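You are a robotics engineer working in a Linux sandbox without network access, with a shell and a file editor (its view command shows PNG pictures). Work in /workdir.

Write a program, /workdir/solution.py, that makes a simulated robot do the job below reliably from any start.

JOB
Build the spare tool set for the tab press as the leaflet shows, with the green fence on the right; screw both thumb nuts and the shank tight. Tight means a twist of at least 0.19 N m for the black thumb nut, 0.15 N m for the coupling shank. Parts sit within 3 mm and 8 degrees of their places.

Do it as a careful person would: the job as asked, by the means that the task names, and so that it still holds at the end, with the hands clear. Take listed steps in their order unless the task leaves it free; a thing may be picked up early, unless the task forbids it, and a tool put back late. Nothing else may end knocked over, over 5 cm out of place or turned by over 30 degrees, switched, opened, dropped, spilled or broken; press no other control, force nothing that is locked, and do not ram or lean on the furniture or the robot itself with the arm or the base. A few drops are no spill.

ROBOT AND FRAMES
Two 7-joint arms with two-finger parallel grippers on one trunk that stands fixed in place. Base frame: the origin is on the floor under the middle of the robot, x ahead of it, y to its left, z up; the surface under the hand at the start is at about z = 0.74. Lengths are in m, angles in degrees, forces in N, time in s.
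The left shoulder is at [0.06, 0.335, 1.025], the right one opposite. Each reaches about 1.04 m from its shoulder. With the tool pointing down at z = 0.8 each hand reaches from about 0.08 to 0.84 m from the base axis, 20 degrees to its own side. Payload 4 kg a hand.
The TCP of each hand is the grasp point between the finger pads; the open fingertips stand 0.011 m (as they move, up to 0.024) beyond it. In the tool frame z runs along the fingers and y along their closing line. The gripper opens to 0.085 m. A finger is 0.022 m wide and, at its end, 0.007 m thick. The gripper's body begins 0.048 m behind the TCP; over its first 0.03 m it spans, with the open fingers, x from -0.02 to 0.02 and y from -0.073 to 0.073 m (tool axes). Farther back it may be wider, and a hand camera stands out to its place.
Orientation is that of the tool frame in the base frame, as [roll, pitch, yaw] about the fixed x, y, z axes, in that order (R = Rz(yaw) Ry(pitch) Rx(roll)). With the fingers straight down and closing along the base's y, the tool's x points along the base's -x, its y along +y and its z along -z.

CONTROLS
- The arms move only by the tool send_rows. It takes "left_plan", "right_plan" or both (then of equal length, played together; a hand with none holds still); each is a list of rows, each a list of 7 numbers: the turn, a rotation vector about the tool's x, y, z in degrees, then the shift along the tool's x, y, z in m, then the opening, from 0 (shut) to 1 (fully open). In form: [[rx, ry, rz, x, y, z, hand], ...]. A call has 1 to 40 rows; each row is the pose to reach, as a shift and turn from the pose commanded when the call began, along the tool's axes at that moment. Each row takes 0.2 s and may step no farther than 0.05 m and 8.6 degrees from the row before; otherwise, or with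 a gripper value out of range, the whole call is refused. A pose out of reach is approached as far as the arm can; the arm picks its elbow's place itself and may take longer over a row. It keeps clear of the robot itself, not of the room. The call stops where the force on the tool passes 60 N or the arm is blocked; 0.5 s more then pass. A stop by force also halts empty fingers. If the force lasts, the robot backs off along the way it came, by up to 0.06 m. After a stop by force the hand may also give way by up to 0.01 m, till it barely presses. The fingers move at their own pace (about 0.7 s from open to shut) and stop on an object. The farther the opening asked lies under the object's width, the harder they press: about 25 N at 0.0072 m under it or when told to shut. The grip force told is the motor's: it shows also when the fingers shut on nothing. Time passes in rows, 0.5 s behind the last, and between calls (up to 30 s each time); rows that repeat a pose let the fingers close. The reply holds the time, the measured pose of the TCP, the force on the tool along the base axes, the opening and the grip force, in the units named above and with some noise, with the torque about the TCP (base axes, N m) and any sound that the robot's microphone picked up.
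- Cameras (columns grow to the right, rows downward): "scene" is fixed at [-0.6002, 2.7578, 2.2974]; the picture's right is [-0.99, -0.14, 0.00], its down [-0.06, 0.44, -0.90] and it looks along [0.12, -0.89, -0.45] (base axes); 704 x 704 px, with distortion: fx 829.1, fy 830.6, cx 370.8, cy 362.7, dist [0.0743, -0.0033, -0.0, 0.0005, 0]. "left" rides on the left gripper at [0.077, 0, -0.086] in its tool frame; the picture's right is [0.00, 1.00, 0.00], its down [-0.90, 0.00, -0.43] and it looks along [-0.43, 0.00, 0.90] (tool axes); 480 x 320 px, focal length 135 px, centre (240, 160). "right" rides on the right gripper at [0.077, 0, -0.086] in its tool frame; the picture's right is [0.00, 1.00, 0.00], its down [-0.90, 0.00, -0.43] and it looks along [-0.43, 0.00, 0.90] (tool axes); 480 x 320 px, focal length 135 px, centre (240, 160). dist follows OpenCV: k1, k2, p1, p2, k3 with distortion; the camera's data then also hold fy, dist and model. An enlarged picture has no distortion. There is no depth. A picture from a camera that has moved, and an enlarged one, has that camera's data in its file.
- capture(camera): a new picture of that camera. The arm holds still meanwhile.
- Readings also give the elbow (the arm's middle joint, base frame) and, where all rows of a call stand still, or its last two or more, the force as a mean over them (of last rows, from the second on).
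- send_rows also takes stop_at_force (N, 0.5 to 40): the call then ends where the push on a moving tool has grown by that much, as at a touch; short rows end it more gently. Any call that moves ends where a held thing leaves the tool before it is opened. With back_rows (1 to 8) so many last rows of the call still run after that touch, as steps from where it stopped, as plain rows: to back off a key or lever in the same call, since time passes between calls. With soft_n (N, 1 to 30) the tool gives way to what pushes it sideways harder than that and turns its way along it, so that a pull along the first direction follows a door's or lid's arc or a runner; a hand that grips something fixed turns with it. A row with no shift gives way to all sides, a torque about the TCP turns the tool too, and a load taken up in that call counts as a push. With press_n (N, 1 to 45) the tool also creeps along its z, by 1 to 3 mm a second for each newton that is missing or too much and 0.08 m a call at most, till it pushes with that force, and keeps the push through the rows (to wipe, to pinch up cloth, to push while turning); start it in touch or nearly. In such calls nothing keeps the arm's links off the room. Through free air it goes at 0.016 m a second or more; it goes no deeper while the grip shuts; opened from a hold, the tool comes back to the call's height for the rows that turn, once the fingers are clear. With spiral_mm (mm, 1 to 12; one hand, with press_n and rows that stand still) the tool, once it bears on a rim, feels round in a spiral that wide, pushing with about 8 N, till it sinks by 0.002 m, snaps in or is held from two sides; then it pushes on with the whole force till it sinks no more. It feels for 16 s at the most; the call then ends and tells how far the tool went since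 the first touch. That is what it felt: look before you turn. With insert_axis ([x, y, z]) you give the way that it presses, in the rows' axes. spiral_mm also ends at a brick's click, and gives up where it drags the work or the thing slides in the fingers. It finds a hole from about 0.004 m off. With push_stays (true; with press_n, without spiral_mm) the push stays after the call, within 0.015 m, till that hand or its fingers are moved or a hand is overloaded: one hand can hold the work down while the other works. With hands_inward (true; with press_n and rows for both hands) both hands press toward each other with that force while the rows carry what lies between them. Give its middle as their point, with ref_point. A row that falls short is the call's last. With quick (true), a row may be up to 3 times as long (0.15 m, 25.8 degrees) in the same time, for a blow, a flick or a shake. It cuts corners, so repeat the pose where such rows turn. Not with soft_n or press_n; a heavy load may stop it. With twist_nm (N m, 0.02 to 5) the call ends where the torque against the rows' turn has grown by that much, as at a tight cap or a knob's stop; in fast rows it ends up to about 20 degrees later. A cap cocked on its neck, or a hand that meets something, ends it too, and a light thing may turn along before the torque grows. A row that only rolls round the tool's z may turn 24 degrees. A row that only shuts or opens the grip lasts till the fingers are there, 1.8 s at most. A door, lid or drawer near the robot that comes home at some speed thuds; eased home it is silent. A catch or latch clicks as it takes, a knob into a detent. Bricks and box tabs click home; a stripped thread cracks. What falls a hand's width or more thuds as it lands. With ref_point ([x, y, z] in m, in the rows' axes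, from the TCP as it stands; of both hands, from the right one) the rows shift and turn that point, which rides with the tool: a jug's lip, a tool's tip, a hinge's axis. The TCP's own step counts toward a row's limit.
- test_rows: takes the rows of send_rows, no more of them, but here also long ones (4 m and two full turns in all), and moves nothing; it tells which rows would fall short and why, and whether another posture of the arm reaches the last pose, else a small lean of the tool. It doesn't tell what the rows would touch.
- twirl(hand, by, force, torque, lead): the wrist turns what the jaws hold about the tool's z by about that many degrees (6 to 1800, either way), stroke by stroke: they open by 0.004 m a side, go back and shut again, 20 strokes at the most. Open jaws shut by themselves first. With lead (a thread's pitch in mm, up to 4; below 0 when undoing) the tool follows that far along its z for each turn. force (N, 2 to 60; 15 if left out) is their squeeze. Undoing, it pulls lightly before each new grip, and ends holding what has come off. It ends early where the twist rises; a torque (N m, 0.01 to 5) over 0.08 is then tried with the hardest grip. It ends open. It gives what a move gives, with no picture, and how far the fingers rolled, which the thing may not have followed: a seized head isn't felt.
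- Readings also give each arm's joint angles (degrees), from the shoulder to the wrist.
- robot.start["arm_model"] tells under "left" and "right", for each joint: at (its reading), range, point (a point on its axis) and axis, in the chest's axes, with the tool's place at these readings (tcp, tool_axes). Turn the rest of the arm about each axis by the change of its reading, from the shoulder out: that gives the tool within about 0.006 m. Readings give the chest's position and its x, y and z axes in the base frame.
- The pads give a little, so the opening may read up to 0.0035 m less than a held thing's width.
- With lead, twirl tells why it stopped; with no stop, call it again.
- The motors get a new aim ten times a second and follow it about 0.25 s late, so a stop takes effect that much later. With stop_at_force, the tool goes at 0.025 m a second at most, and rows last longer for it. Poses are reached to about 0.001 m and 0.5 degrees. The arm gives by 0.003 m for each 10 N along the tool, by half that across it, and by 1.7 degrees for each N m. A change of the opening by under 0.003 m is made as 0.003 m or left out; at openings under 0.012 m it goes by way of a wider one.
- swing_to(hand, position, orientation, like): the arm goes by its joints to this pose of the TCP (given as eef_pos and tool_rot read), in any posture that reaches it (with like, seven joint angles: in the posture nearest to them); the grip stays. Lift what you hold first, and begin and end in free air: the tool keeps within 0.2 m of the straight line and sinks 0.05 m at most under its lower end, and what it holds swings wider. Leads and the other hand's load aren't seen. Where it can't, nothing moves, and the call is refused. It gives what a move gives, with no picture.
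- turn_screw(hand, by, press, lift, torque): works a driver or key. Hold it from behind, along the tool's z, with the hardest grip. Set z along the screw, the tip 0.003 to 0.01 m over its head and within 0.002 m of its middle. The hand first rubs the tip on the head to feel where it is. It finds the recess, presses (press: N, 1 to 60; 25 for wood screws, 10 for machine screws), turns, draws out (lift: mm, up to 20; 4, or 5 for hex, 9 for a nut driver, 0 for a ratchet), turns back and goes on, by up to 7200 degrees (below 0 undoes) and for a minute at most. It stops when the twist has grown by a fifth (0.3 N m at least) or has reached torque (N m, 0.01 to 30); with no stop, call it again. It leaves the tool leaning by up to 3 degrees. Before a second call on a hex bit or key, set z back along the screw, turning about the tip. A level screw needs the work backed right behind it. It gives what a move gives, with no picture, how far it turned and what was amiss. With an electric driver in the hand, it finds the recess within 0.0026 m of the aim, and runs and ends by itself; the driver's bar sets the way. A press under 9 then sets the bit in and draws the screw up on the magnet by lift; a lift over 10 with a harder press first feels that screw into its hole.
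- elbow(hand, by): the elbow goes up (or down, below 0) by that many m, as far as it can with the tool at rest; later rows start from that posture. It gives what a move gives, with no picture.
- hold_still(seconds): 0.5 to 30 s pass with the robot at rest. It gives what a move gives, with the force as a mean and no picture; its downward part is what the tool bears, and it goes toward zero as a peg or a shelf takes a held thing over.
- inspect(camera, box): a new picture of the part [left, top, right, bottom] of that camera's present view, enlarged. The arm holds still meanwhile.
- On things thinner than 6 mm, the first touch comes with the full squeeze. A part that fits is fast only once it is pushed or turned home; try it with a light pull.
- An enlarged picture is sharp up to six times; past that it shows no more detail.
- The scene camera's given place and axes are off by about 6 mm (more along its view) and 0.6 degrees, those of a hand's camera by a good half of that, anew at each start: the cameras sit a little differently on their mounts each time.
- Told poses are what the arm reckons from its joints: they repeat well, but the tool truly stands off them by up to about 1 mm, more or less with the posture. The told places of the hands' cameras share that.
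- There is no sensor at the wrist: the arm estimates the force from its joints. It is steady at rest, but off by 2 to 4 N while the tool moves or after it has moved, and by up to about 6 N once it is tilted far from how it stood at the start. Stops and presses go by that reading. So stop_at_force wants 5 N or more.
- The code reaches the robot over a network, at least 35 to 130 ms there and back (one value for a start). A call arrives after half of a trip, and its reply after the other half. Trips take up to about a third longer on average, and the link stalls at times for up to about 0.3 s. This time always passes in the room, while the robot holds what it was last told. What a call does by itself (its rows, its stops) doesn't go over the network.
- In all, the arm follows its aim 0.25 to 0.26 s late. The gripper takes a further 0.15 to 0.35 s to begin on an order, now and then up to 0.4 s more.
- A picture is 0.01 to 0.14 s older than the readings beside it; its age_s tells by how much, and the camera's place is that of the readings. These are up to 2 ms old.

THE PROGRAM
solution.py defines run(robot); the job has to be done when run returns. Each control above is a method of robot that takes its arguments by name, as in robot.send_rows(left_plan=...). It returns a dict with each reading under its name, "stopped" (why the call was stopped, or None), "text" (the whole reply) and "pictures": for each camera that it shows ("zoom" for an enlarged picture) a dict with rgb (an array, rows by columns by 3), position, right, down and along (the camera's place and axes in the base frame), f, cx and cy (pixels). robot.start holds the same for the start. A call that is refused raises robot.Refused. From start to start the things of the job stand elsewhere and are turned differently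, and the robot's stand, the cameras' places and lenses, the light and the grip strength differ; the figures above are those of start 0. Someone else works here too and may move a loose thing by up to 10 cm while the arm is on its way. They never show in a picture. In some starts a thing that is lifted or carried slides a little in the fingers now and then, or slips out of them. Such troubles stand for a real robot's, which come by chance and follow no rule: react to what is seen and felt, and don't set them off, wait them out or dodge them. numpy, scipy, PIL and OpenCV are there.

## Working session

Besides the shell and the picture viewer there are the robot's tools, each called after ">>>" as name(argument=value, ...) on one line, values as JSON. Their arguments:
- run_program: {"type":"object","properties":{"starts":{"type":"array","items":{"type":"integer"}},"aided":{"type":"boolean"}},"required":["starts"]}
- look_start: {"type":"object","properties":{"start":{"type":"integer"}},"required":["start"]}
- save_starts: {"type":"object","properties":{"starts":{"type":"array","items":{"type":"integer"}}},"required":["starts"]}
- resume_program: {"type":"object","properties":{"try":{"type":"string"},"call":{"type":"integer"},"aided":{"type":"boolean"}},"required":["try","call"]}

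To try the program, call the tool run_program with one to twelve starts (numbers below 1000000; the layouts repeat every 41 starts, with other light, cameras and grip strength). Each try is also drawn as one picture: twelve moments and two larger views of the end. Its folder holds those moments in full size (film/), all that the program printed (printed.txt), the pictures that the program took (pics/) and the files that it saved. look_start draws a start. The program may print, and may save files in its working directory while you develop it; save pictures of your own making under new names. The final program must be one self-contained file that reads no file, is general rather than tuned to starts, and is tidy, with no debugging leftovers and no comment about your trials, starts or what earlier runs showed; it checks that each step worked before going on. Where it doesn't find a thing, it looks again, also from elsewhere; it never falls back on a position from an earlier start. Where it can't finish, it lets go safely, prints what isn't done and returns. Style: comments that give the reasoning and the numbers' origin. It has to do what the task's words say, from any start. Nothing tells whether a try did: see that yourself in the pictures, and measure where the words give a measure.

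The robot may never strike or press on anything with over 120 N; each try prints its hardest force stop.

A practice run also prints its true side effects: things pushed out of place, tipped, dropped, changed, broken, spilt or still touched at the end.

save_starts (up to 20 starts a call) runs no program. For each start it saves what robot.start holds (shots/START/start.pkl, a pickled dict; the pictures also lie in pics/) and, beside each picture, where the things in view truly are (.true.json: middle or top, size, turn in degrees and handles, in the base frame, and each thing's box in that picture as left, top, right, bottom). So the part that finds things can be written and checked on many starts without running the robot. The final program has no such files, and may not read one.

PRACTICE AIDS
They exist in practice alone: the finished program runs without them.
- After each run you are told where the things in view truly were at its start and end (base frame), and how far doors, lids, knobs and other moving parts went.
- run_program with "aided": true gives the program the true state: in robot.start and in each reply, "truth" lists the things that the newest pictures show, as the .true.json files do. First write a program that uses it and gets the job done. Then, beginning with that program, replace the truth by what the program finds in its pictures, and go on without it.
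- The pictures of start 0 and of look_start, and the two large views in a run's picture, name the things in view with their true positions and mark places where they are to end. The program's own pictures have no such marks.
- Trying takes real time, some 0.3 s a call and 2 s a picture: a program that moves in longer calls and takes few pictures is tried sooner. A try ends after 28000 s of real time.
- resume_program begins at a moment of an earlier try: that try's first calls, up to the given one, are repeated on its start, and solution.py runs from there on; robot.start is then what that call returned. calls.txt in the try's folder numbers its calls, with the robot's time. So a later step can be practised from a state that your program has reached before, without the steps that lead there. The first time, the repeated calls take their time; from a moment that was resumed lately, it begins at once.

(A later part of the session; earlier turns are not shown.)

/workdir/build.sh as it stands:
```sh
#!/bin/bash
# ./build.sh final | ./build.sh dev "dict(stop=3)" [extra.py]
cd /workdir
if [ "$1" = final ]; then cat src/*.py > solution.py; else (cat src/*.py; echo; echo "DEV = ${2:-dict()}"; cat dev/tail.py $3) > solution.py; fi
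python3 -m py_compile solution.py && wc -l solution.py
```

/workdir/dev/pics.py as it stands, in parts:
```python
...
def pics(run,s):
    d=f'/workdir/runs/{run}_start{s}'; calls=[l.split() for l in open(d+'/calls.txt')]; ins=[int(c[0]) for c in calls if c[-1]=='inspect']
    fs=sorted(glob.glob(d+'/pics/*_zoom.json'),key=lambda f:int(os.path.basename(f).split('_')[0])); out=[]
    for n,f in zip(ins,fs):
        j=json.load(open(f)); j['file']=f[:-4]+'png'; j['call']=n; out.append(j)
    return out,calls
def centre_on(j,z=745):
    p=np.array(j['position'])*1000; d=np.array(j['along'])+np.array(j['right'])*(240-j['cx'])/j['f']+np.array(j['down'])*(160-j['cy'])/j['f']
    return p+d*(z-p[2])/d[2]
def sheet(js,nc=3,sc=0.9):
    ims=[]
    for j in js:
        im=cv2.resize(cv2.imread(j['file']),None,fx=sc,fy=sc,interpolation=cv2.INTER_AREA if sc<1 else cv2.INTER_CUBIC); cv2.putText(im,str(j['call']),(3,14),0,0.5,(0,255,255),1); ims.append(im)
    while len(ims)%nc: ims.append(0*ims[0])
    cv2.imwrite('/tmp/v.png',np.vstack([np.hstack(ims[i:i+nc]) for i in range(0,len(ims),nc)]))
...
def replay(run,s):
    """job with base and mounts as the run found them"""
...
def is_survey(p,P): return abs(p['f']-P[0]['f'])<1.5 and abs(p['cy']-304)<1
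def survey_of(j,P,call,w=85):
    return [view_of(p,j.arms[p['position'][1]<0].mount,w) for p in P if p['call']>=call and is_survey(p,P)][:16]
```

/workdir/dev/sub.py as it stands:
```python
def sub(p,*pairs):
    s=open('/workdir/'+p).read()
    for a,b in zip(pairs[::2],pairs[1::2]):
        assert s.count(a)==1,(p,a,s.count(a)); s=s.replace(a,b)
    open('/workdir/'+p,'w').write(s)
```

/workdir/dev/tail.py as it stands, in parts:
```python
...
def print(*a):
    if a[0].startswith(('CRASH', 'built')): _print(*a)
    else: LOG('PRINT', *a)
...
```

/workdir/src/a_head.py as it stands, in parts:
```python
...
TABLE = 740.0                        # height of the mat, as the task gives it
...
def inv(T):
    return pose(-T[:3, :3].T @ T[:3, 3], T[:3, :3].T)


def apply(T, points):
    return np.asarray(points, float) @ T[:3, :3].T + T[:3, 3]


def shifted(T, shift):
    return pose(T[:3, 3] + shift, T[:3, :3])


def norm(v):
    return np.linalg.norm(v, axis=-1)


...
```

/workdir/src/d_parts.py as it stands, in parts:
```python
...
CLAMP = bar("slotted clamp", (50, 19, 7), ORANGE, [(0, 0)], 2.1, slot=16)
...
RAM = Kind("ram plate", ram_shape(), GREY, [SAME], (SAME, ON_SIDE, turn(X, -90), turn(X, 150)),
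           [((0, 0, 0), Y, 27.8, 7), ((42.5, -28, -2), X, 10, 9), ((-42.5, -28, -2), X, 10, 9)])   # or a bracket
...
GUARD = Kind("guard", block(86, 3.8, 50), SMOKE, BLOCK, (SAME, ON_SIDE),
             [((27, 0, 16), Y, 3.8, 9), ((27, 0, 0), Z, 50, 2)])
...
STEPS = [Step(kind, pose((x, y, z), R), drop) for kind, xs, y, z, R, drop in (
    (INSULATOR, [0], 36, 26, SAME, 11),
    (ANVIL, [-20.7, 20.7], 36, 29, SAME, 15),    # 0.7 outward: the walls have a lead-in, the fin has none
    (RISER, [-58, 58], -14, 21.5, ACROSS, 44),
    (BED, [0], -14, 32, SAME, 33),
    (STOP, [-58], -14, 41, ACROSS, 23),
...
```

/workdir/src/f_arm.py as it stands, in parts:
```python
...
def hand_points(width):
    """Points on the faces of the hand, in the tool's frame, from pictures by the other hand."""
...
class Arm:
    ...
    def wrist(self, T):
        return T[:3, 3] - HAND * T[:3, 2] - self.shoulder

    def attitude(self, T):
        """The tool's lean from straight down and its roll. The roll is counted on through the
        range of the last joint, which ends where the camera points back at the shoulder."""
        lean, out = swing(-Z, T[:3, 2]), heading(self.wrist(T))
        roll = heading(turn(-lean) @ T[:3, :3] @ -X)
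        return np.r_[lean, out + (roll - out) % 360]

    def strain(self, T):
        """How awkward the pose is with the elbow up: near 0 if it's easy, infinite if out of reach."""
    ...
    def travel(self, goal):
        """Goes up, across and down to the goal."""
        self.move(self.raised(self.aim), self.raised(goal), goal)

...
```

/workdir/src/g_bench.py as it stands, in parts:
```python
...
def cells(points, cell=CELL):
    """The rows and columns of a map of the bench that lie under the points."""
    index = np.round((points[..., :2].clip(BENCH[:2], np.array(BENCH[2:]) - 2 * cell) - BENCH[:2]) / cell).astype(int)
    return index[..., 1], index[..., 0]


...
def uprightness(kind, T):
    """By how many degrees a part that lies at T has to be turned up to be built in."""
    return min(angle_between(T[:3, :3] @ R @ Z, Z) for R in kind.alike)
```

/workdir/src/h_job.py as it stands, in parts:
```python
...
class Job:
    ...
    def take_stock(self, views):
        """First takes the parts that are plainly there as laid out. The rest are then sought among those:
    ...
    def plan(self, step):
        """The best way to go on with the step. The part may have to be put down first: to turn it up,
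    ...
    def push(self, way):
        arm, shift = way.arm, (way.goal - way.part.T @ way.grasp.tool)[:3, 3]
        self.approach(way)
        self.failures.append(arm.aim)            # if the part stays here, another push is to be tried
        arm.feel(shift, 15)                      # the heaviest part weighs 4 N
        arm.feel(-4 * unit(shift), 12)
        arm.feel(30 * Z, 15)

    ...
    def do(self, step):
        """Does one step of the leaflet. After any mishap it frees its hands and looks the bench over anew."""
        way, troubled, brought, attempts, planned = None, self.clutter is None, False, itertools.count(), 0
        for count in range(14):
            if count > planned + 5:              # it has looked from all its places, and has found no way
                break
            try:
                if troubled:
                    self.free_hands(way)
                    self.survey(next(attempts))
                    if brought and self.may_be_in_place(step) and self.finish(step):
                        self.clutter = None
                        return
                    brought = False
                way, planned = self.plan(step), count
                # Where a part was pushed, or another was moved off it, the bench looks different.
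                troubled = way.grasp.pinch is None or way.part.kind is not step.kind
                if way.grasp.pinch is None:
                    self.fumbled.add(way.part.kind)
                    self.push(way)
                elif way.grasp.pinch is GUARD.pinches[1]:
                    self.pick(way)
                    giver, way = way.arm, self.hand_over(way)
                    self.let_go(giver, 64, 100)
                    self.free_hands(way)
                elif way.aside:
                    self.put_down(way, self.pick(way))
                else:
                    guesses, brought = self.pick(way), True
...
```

View /tmp/v.png

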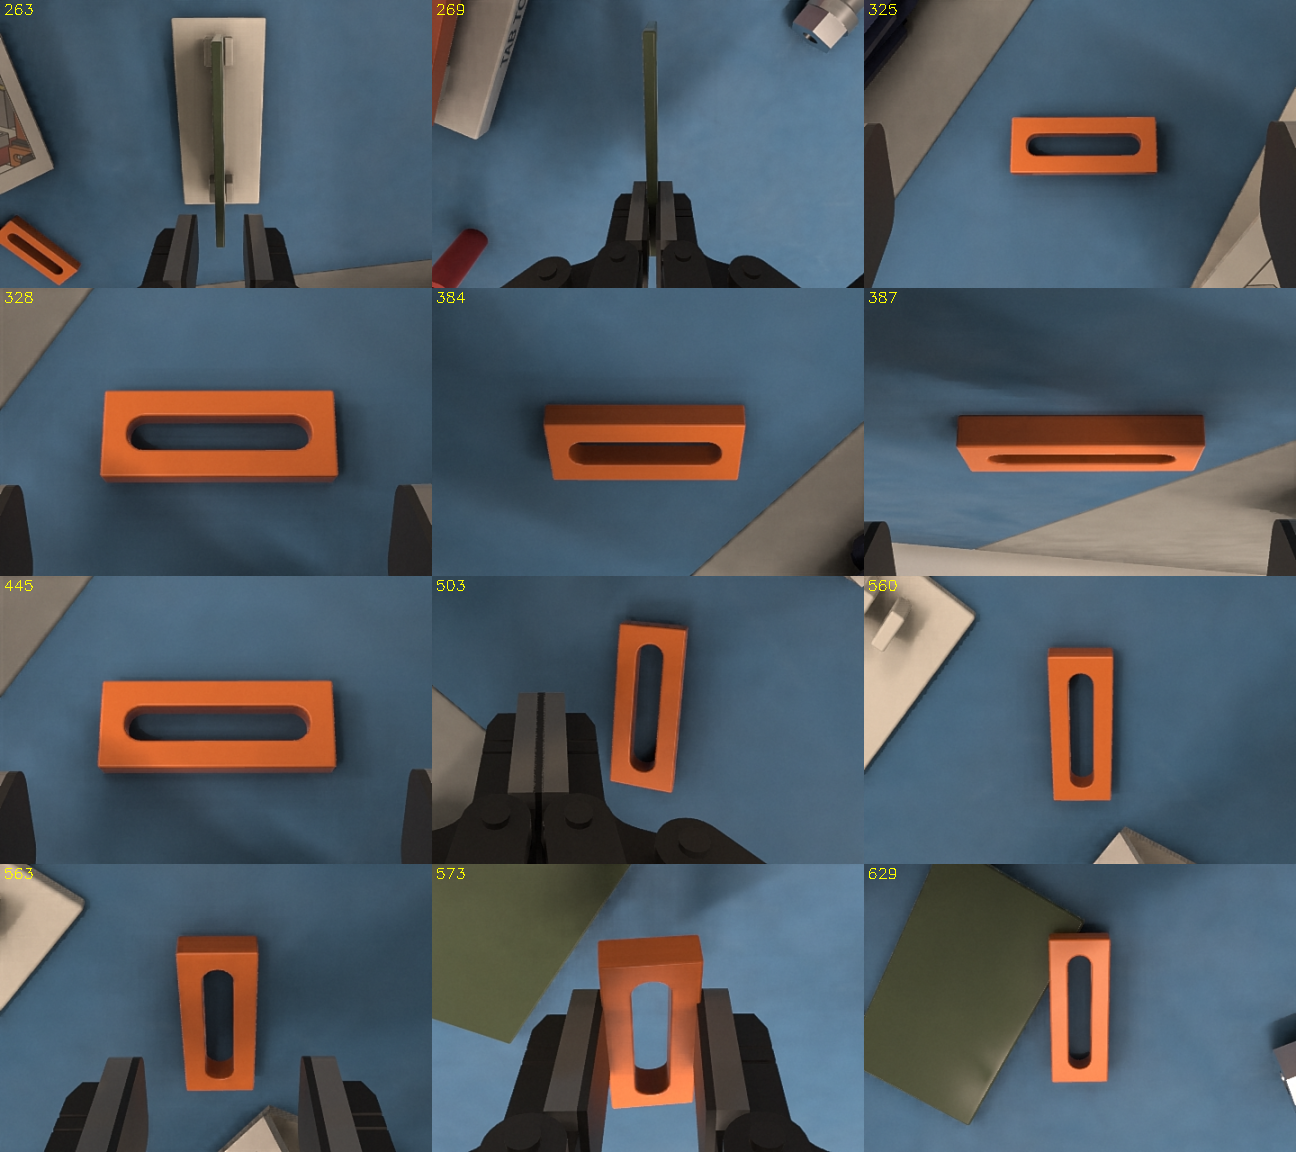

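```bash
cd /workdir/dev; cat > t60.py <<'EOF'
from pics import *
j,P=replay('028',161)
j.built=list(STEPS[:9]); j.carried={s.kind for s in j.built}|{GUARD}; j.fumbled={RAM,CLAMP}
for call in (276,512):
    V=survey_of(j,P,call); print('survey',[v.n for v in V][::5])
    j.take_stock(V)
    for p in j.loose: print('  ',p.kind.name,p.T[:3,3].round(),'up',round(uprightness(p.kind,p.T)),round(p.merit,2))
pickle.dump((j.loose and [(p.kind.name,p.T) for p in j.loose],j.clutter),open('/tmp/s161.pk','wb'))
w=j.plan(STEPS[9]); a=w.arm; T=w.part.T@w.grasp.tool
print(w.cost,w.aside,a.name,T[:3,3].round(),a.attitude(T).round(),'to',w.goal[:3,3].round(),a.attitude(w.goal).round())
a.opening=0; a.load=CLAMP.shape,inv(w.grasp.settled); a.aim=a.commanded=shifted(T,25*Z)
def play(poses,**k):
    for i,Q in enumerate(poses):
        pts=apply(Q,hand_points(19)); over=pts[:,2]-TABLE-j.clutter[cells(pts)]
        print(i+1,Q[:3,3].round(),a.attitude(Q).round(),'strain',round(a.strain(Q),1),'clear',over.min().round(),pts[over.argmin()].round(),'wrist',norm(a.wrist(Q)).round())
    raise SystemExit
a.play=play
cv2.imwrite('/tmp/v.png',cv2.resize(np.clip(j.clutter*1.5,0,255).astype(np.uint8),None,fx=2,fy=2,interpolation=0)[::-1])
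a.travel(shifted(w.goal,30*Z))
EOF
OMP_NUM_THREADS=1 timeout 400 python3 t60.py
```

```text
cal 0.8179566469653204
cal 0.8152855813076535
survey [277, 287, 299, 309]Traceback (most recent call last):
  File "/workdir/dev/t60.py", line 6, in <module>
    j.take_stock(V)
    ~~~~~~~~~~~~^^^
  File "/workdir/src/h_job.py", line 145, in take_stock
    close, corners = self.views_of_base(arm), apply(self.base, BASE_BOX)[:, :2]
                     ~~~~~~~~~~~~~~~~~~^^^^^
  File "/workdir/src/h_job.py", line 88, in views_of_base
    away = (self.base[:3, 3] - arm.shoulder) * (1, 1, 0)
            ~~~~~~~~~^^^^^^^
TypeError: 'NoneType' object is not subscriptable
```

```bash
cd /workdir/dev; sed -i 's/^for call in (276,512):/for a in j.arms: a.base=j.base\nj.views_of_base=lambda arm:[view_of(p,j.arms[1].mount) for p in P if 313<=p["call"]<=323]\nfor call in (276,512):/' t60.py; OMP_NUM_THREADS=1 timeout 500 python3 t60.py
```

```text
survey [277, 287, 299, 309]
   thumb nut [ 781. -127.  747.] up 0 0.79
   thumb nut [ 542. -256.  747.] up 0 0.78
   sleeve [513. 180. 763.] up 0 0.61
   sleeve [482. -85. 763.] up 0 0.58
   slotted clamp [881. 275. 744.] up 0 0.54
   ram plate [802.  42. 766.] up 9 0.47
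   shank [397. -64. 753.] up 90 0.44
   guard [806. 344. 769.] up 0 0.22
survey [512, 522, 534, 544]
   thumb nut [ 542. -256.  747.] up 0 0.83
   thumb nut [ 781. -127.  747.] up 0 0.74
   sleeve [513. 180. 763.] up 0 0.63
   sleeve [482. -84. 763.] up 0 0.5
   shank [396. -64. 753.] up 90 0.49
   slotted clamp [827. 240. 743.] up 0 0.71
   ram plate [801.  41. 766.] up 4 0.55
   guard [837. 349. 769.] up 0 0.22
4.85641612406625 True left [824. 245. 768.] [-13.  -8.   0. 303.] to [456.  -3. 768.] [  7.  13.  -0. 150.]
1 [824. 245. 834.] [-13.  -8.   0. 303.] strain 1.3 clear 67.0 [808. 240. 807.] wrist 728.0
2 [824. 245. 875.] [-13.  -9.   0. 303.] strain 1.3 clear 108.0 [808. 240. 848.] wrist 729.0
3 [824. 245. 893.] [-13. -10.   0. 303.] strain 1.3 clear 124.0 [764. 347. 940.] wrist 729.0
4 [824. 245. 893.] [-13. -10.   0. 303.] strain 1.3 clear 124.0 [764. 347. 940.] wrist 729.0
5 [805. 233. 893.] [-12.  -9.   0. 295.] strain 0.9 clear 125.0 [760. 235. 913.] wrist 717.0
6 [786. 220. 893.] [-11.  -8.   0. 287.] strain 0.6 clear 101.0 [763. 220. 879.] wrist 707.0
7 [767. 207. 893.] [-10.  -7.   0. 279.] strain 0.4 clear 74.0 [750. 208. 872.] wrist 697.0
8 [748. 194. 893.] [ -9.  -5.   0. 272.] strain 0.2 clear 78.0 [741. 194. 867.] wrist 688.0
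9 [729. 182. 893.] [ -8.  -4.   0. 264.] strain 0.0 clear 80.0 [742. 188. 868.] wrist 679.0
10 [710. 169. 893.] [ -7.  -3.   0. 256.] strain 0.0 clear 100.0 [728. 173. 868.] wrist 670.0
11 [692. 156. 893.] [ -5.  -2.   0. 248.] strain 0.0 clear 126.0 [681. 170. 866.] wrist 663.0
12 [673. 143. 893.] [ -4.  -1.   0. 240.] strain 0.0 clear 127.0 [664. 159. 867.] wrist 656.0
13 [654. 131. 893.] [ -3.   1.   0. 232.] strain 0.0 clear 127.0 [647. 148. 867.] wrist 649.0
14 [635. 118. 893.] [ -2.   2.   0. 224.] strain 0.0 clear 128.0 [630. 136. 868.] wrist 643.0
15 [616. 105. 893.] [ -1.   3.   0. 217.] strain 0.0 clear 127.0 [626.  92. 868.] wrist 638.0
16 [597.  92. 893.] [ -0.   4.   0. 209.] strain 0.0 clear 126.0 [613.  83. 867.] wrist 634.0
17 [578.  80. 893.] [  1.   5.  -0. 201.] strain 0.0 clear 126.0 [592.  68. 867.] wrist 630.0
18 [559.  67. 893.] [  2.   6.  -0. 193.] strain 0.0 clear 125.0 [571.  54. 866.] wrist 627.0
19 [541.  54. 893.] [  3.   8.  -0. 185.] strain 0.0 clear 125.0 [550.  40. 866.] wrist 624.0
20 [522.  41. 893.] [  4.   9.  -0. 177.] strain 0.0 clear 126.0 [528.  26. 866.] wrist 623.0
21 [503.  29. 893.] [  5.  10.  -0. 170.] strain 0.0 clear 126.0 [506.  13. 866.] wrist 622.0
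22 [484.  16. 893.] [  6.  11.  -0. 162.] strain 0.0 clear 126.0 [484.  -1. 866.] wrist 621.0
23 [465.   3. 893.] [  7.  12.  -0. 154.] strain 0.0 clear 126.0 [462. -13. 866.] wrist 622.0
24 [456.  -3. 893.] [  7.  13.  -0. 150.] strain 0.0 clear 126.0 [453. -16. 866.] wrist 622.0
25 [456.  -3. 893.] [  7.  13.  -0. 150.] strain 0.0 clear 126.0 [453. -16. 866.] wrist 622.0
26 [456.  -3. 851.] [  7.  13.  -0. 150.] strain 0.0 clear 85.0 [455. -14. 825.] wrist 612.0
27 [456.  -3. 810.] [  7.  13.  -0. 150.] strain 0.0 clear 43.0 [455. -14. 783.] wrist 605.0
28 [456.  -3. 798.] [  7.  13.  -0. 150.] strain 0.0 clear 31.0 [453. -16. 771.] wrist 604.0
29 [456.  -3. 798.] [  7.  13.  -0. 150.] strain 0.0 clear 31.0 [453. -16. 771.] wrist 604.0
```

```bash
cd /workdir/dev; cat > t61.py <<'EOF'
from pics import *
j,P=replay('028',161)
j.built=list(STEPS[:9]); j.carried={s.kind for s in j.built}|{GUARD}; j.fumbled={RAM,CLAMP,GUARD}
for a in j.arms: a.base=j.base
j.views_of_base=lambda arm:[]
for call in (512,):
    V=survey_of(j,P,call); print('survey',[v.n for v in V][::5])
    j.take_stock(V)
    for p in j.loose: print('  ',p.kind.name,p.T[:3,3].round(),'up',round(uprightness(p.kind,p.T)),round(p.merit,2))
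w=j.plan(STEPS[9]); print(w.cost,w.aside,w.goal[:3,3].round())
js=[min((p for p in P if c<=p['call']<c+40 and is_survey(p,P)),key=lambda p:norm(centre_on(p)[:2]-(440,60))) for c in (276,512,580)]
js+=[p for p in P if p['call'] in (573,)]
sheet(js,2,1.0)
EOF
OMP_NUM_THREADS=1 timeout 300 python3 t61.py
```

```text
survey [512, 522, 534, 544]
   thumb nut [ 542. -256.  747.] up 0 0.83
   thumb nut [ 781. -127.  747.] up 0 0.74
   sleeve [513. 180. 763.] up 0 0.63
   sleeve [482. -84. 763.] up 0 0.5
   shank [396. -64. 753.] up 90 0.49
   guard [451.  21. 765.] up 0 0.76
   slotted clamp [827. 240. 743.] up 0 0.71
   ram plate [801.  41. 766.] up 4 0.55
4.985161095262564 True [357.  20. 768.]
```

View /tmp/v.png

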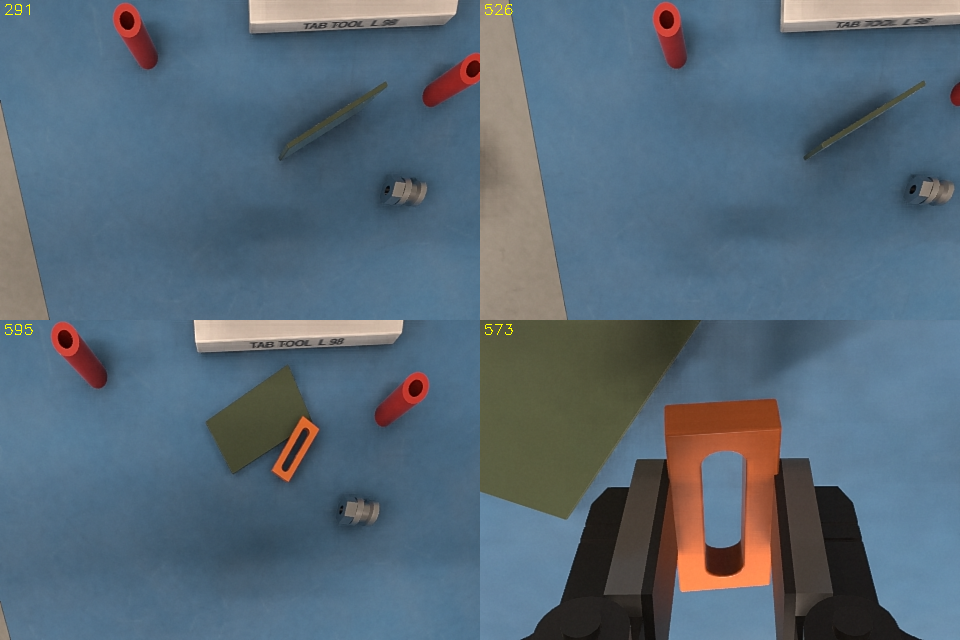

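```bash
cd /workdir/dev; python3 - <<'EOF'
from sub import sub
sub('src/h_job.py', '''                if way.grasp.pinch is None:
                    self.fumbled.add(way.part.kind)
                    self.push(way)
''', '''                if troubled:
                    self.fumbled.add(way.part.kind)
                if way.grasp.pinch is None:
                    self.push(way)
''')
EOF
cat > t62.py <<'EOF'
from pics import *
js=[]
for s in (126,129,134,137,142):
    P,calls=pics('028',s); tw=[int(c[0]) for c in calls if c[-1]=='twirl']
    gaps=[a for a,b in zip(tw,tw[1:]) if b-a>40]; last=gaps[-1] if len(gaps)==1 else gaps[0] if s!=142 else gaps[0]
    # the look at the base just before the shank is screwed on
    first=[b for a,b in zip(tw,tw[1:]) if b-a>40][-1]
    j=dict([p for p in P if p['call']<first][-2]); j['call']=s; js.append(j)
for s in (141,137,126):
    P,calls=pics('028',s); sv=[i for i,p in enumerate(P) if is_survey(p,P)]; starts=[i for i in sv if i-1 not in sv][1:]
    for i in starts[:2 if s==141 else 1]:
        print(s,[(P[k]['call'],centre_on(P[k]).round().tolist()[:2]) for k in (i-2,i-1)])
        for k in (i-2,i-1) if s!=126 else (i-1,): j=dict(P[k]); j['call']=f"{s}:{j['call']}"; js.append(j)
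sheet(js,3,0.9)
EOF
OMP_NUM_THREADS=1 python3 t62.py
```

```text
141 [(148, [628.0, 291.0]), (151, [629.0, 290.0])]
141 [(191, [680.0, 267.0]), (194, [680.0, 266.0])]
137 [(106, [709.0, -116.0]), (109, [710.0, -116.0])]
126 [(87, [687.0, -196.0]), (90, [687.0, -198.0])]
```

View /tmp/v.png

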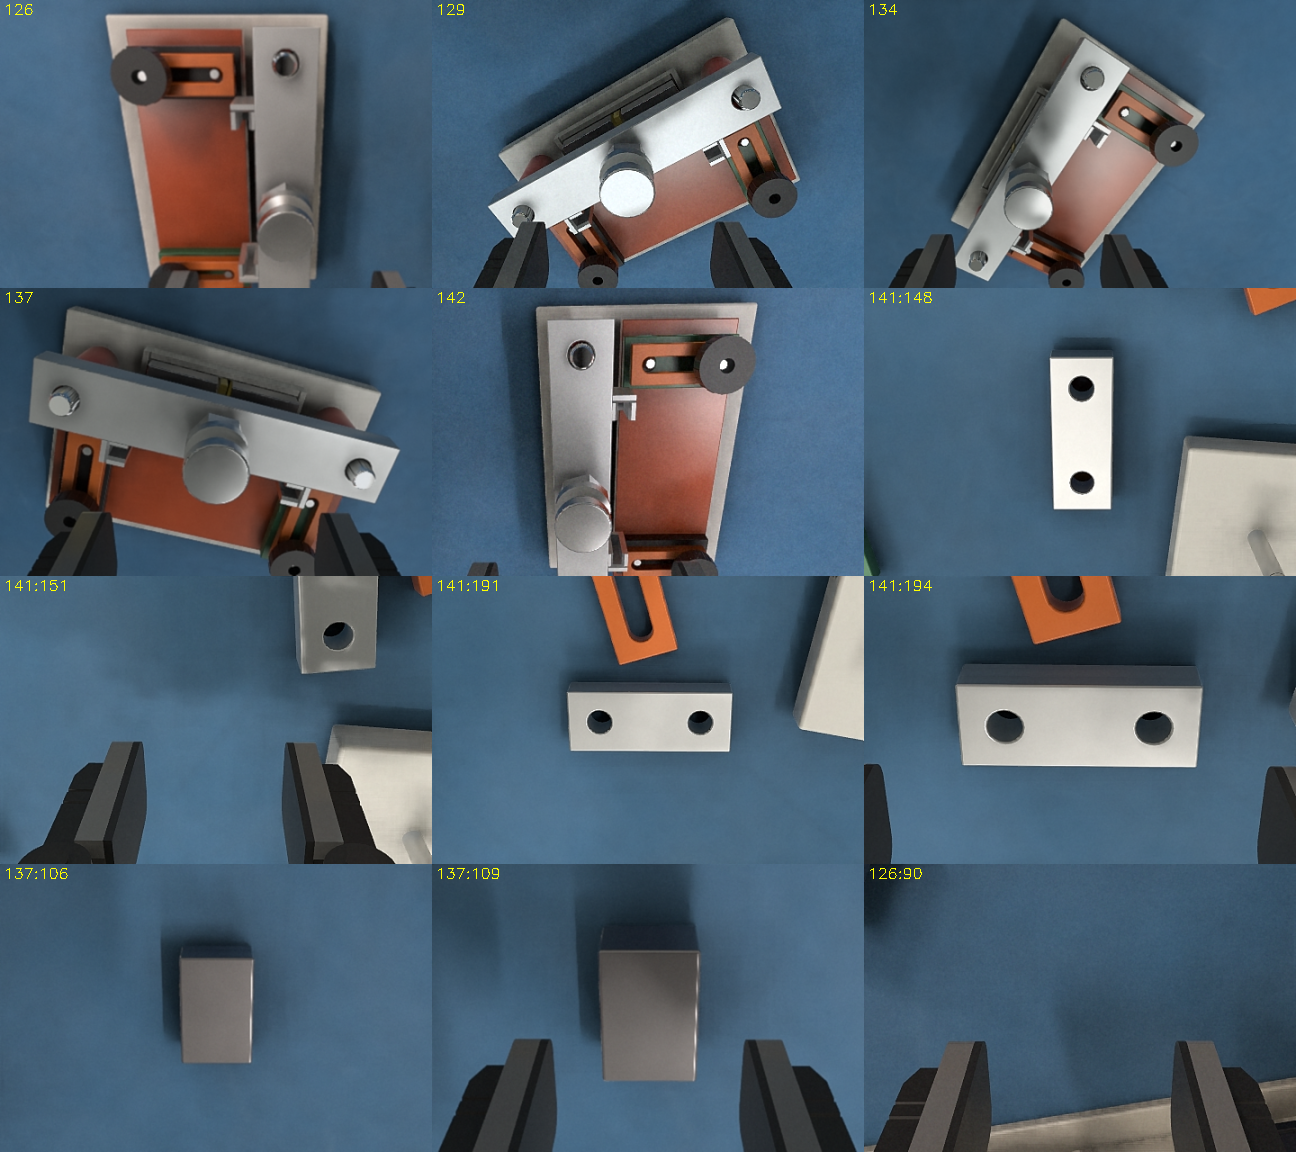

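```bash
cd /workdir; ./build.sh final; cp solution.py dev/final_029.py; diff dev/final_028.py solution.py; awk 'length>120' solution.py; grep -n -i "truth\|open(\|pickle\|DEV\b\|trial\|start [0-9]" solution.py
```

```text
1822 solution.py
1784c1784
<                 if way.grasp.pinch is None:
---
>                 if troubled:
1785a1786
>                 if way.grasp.pinch is None:
```

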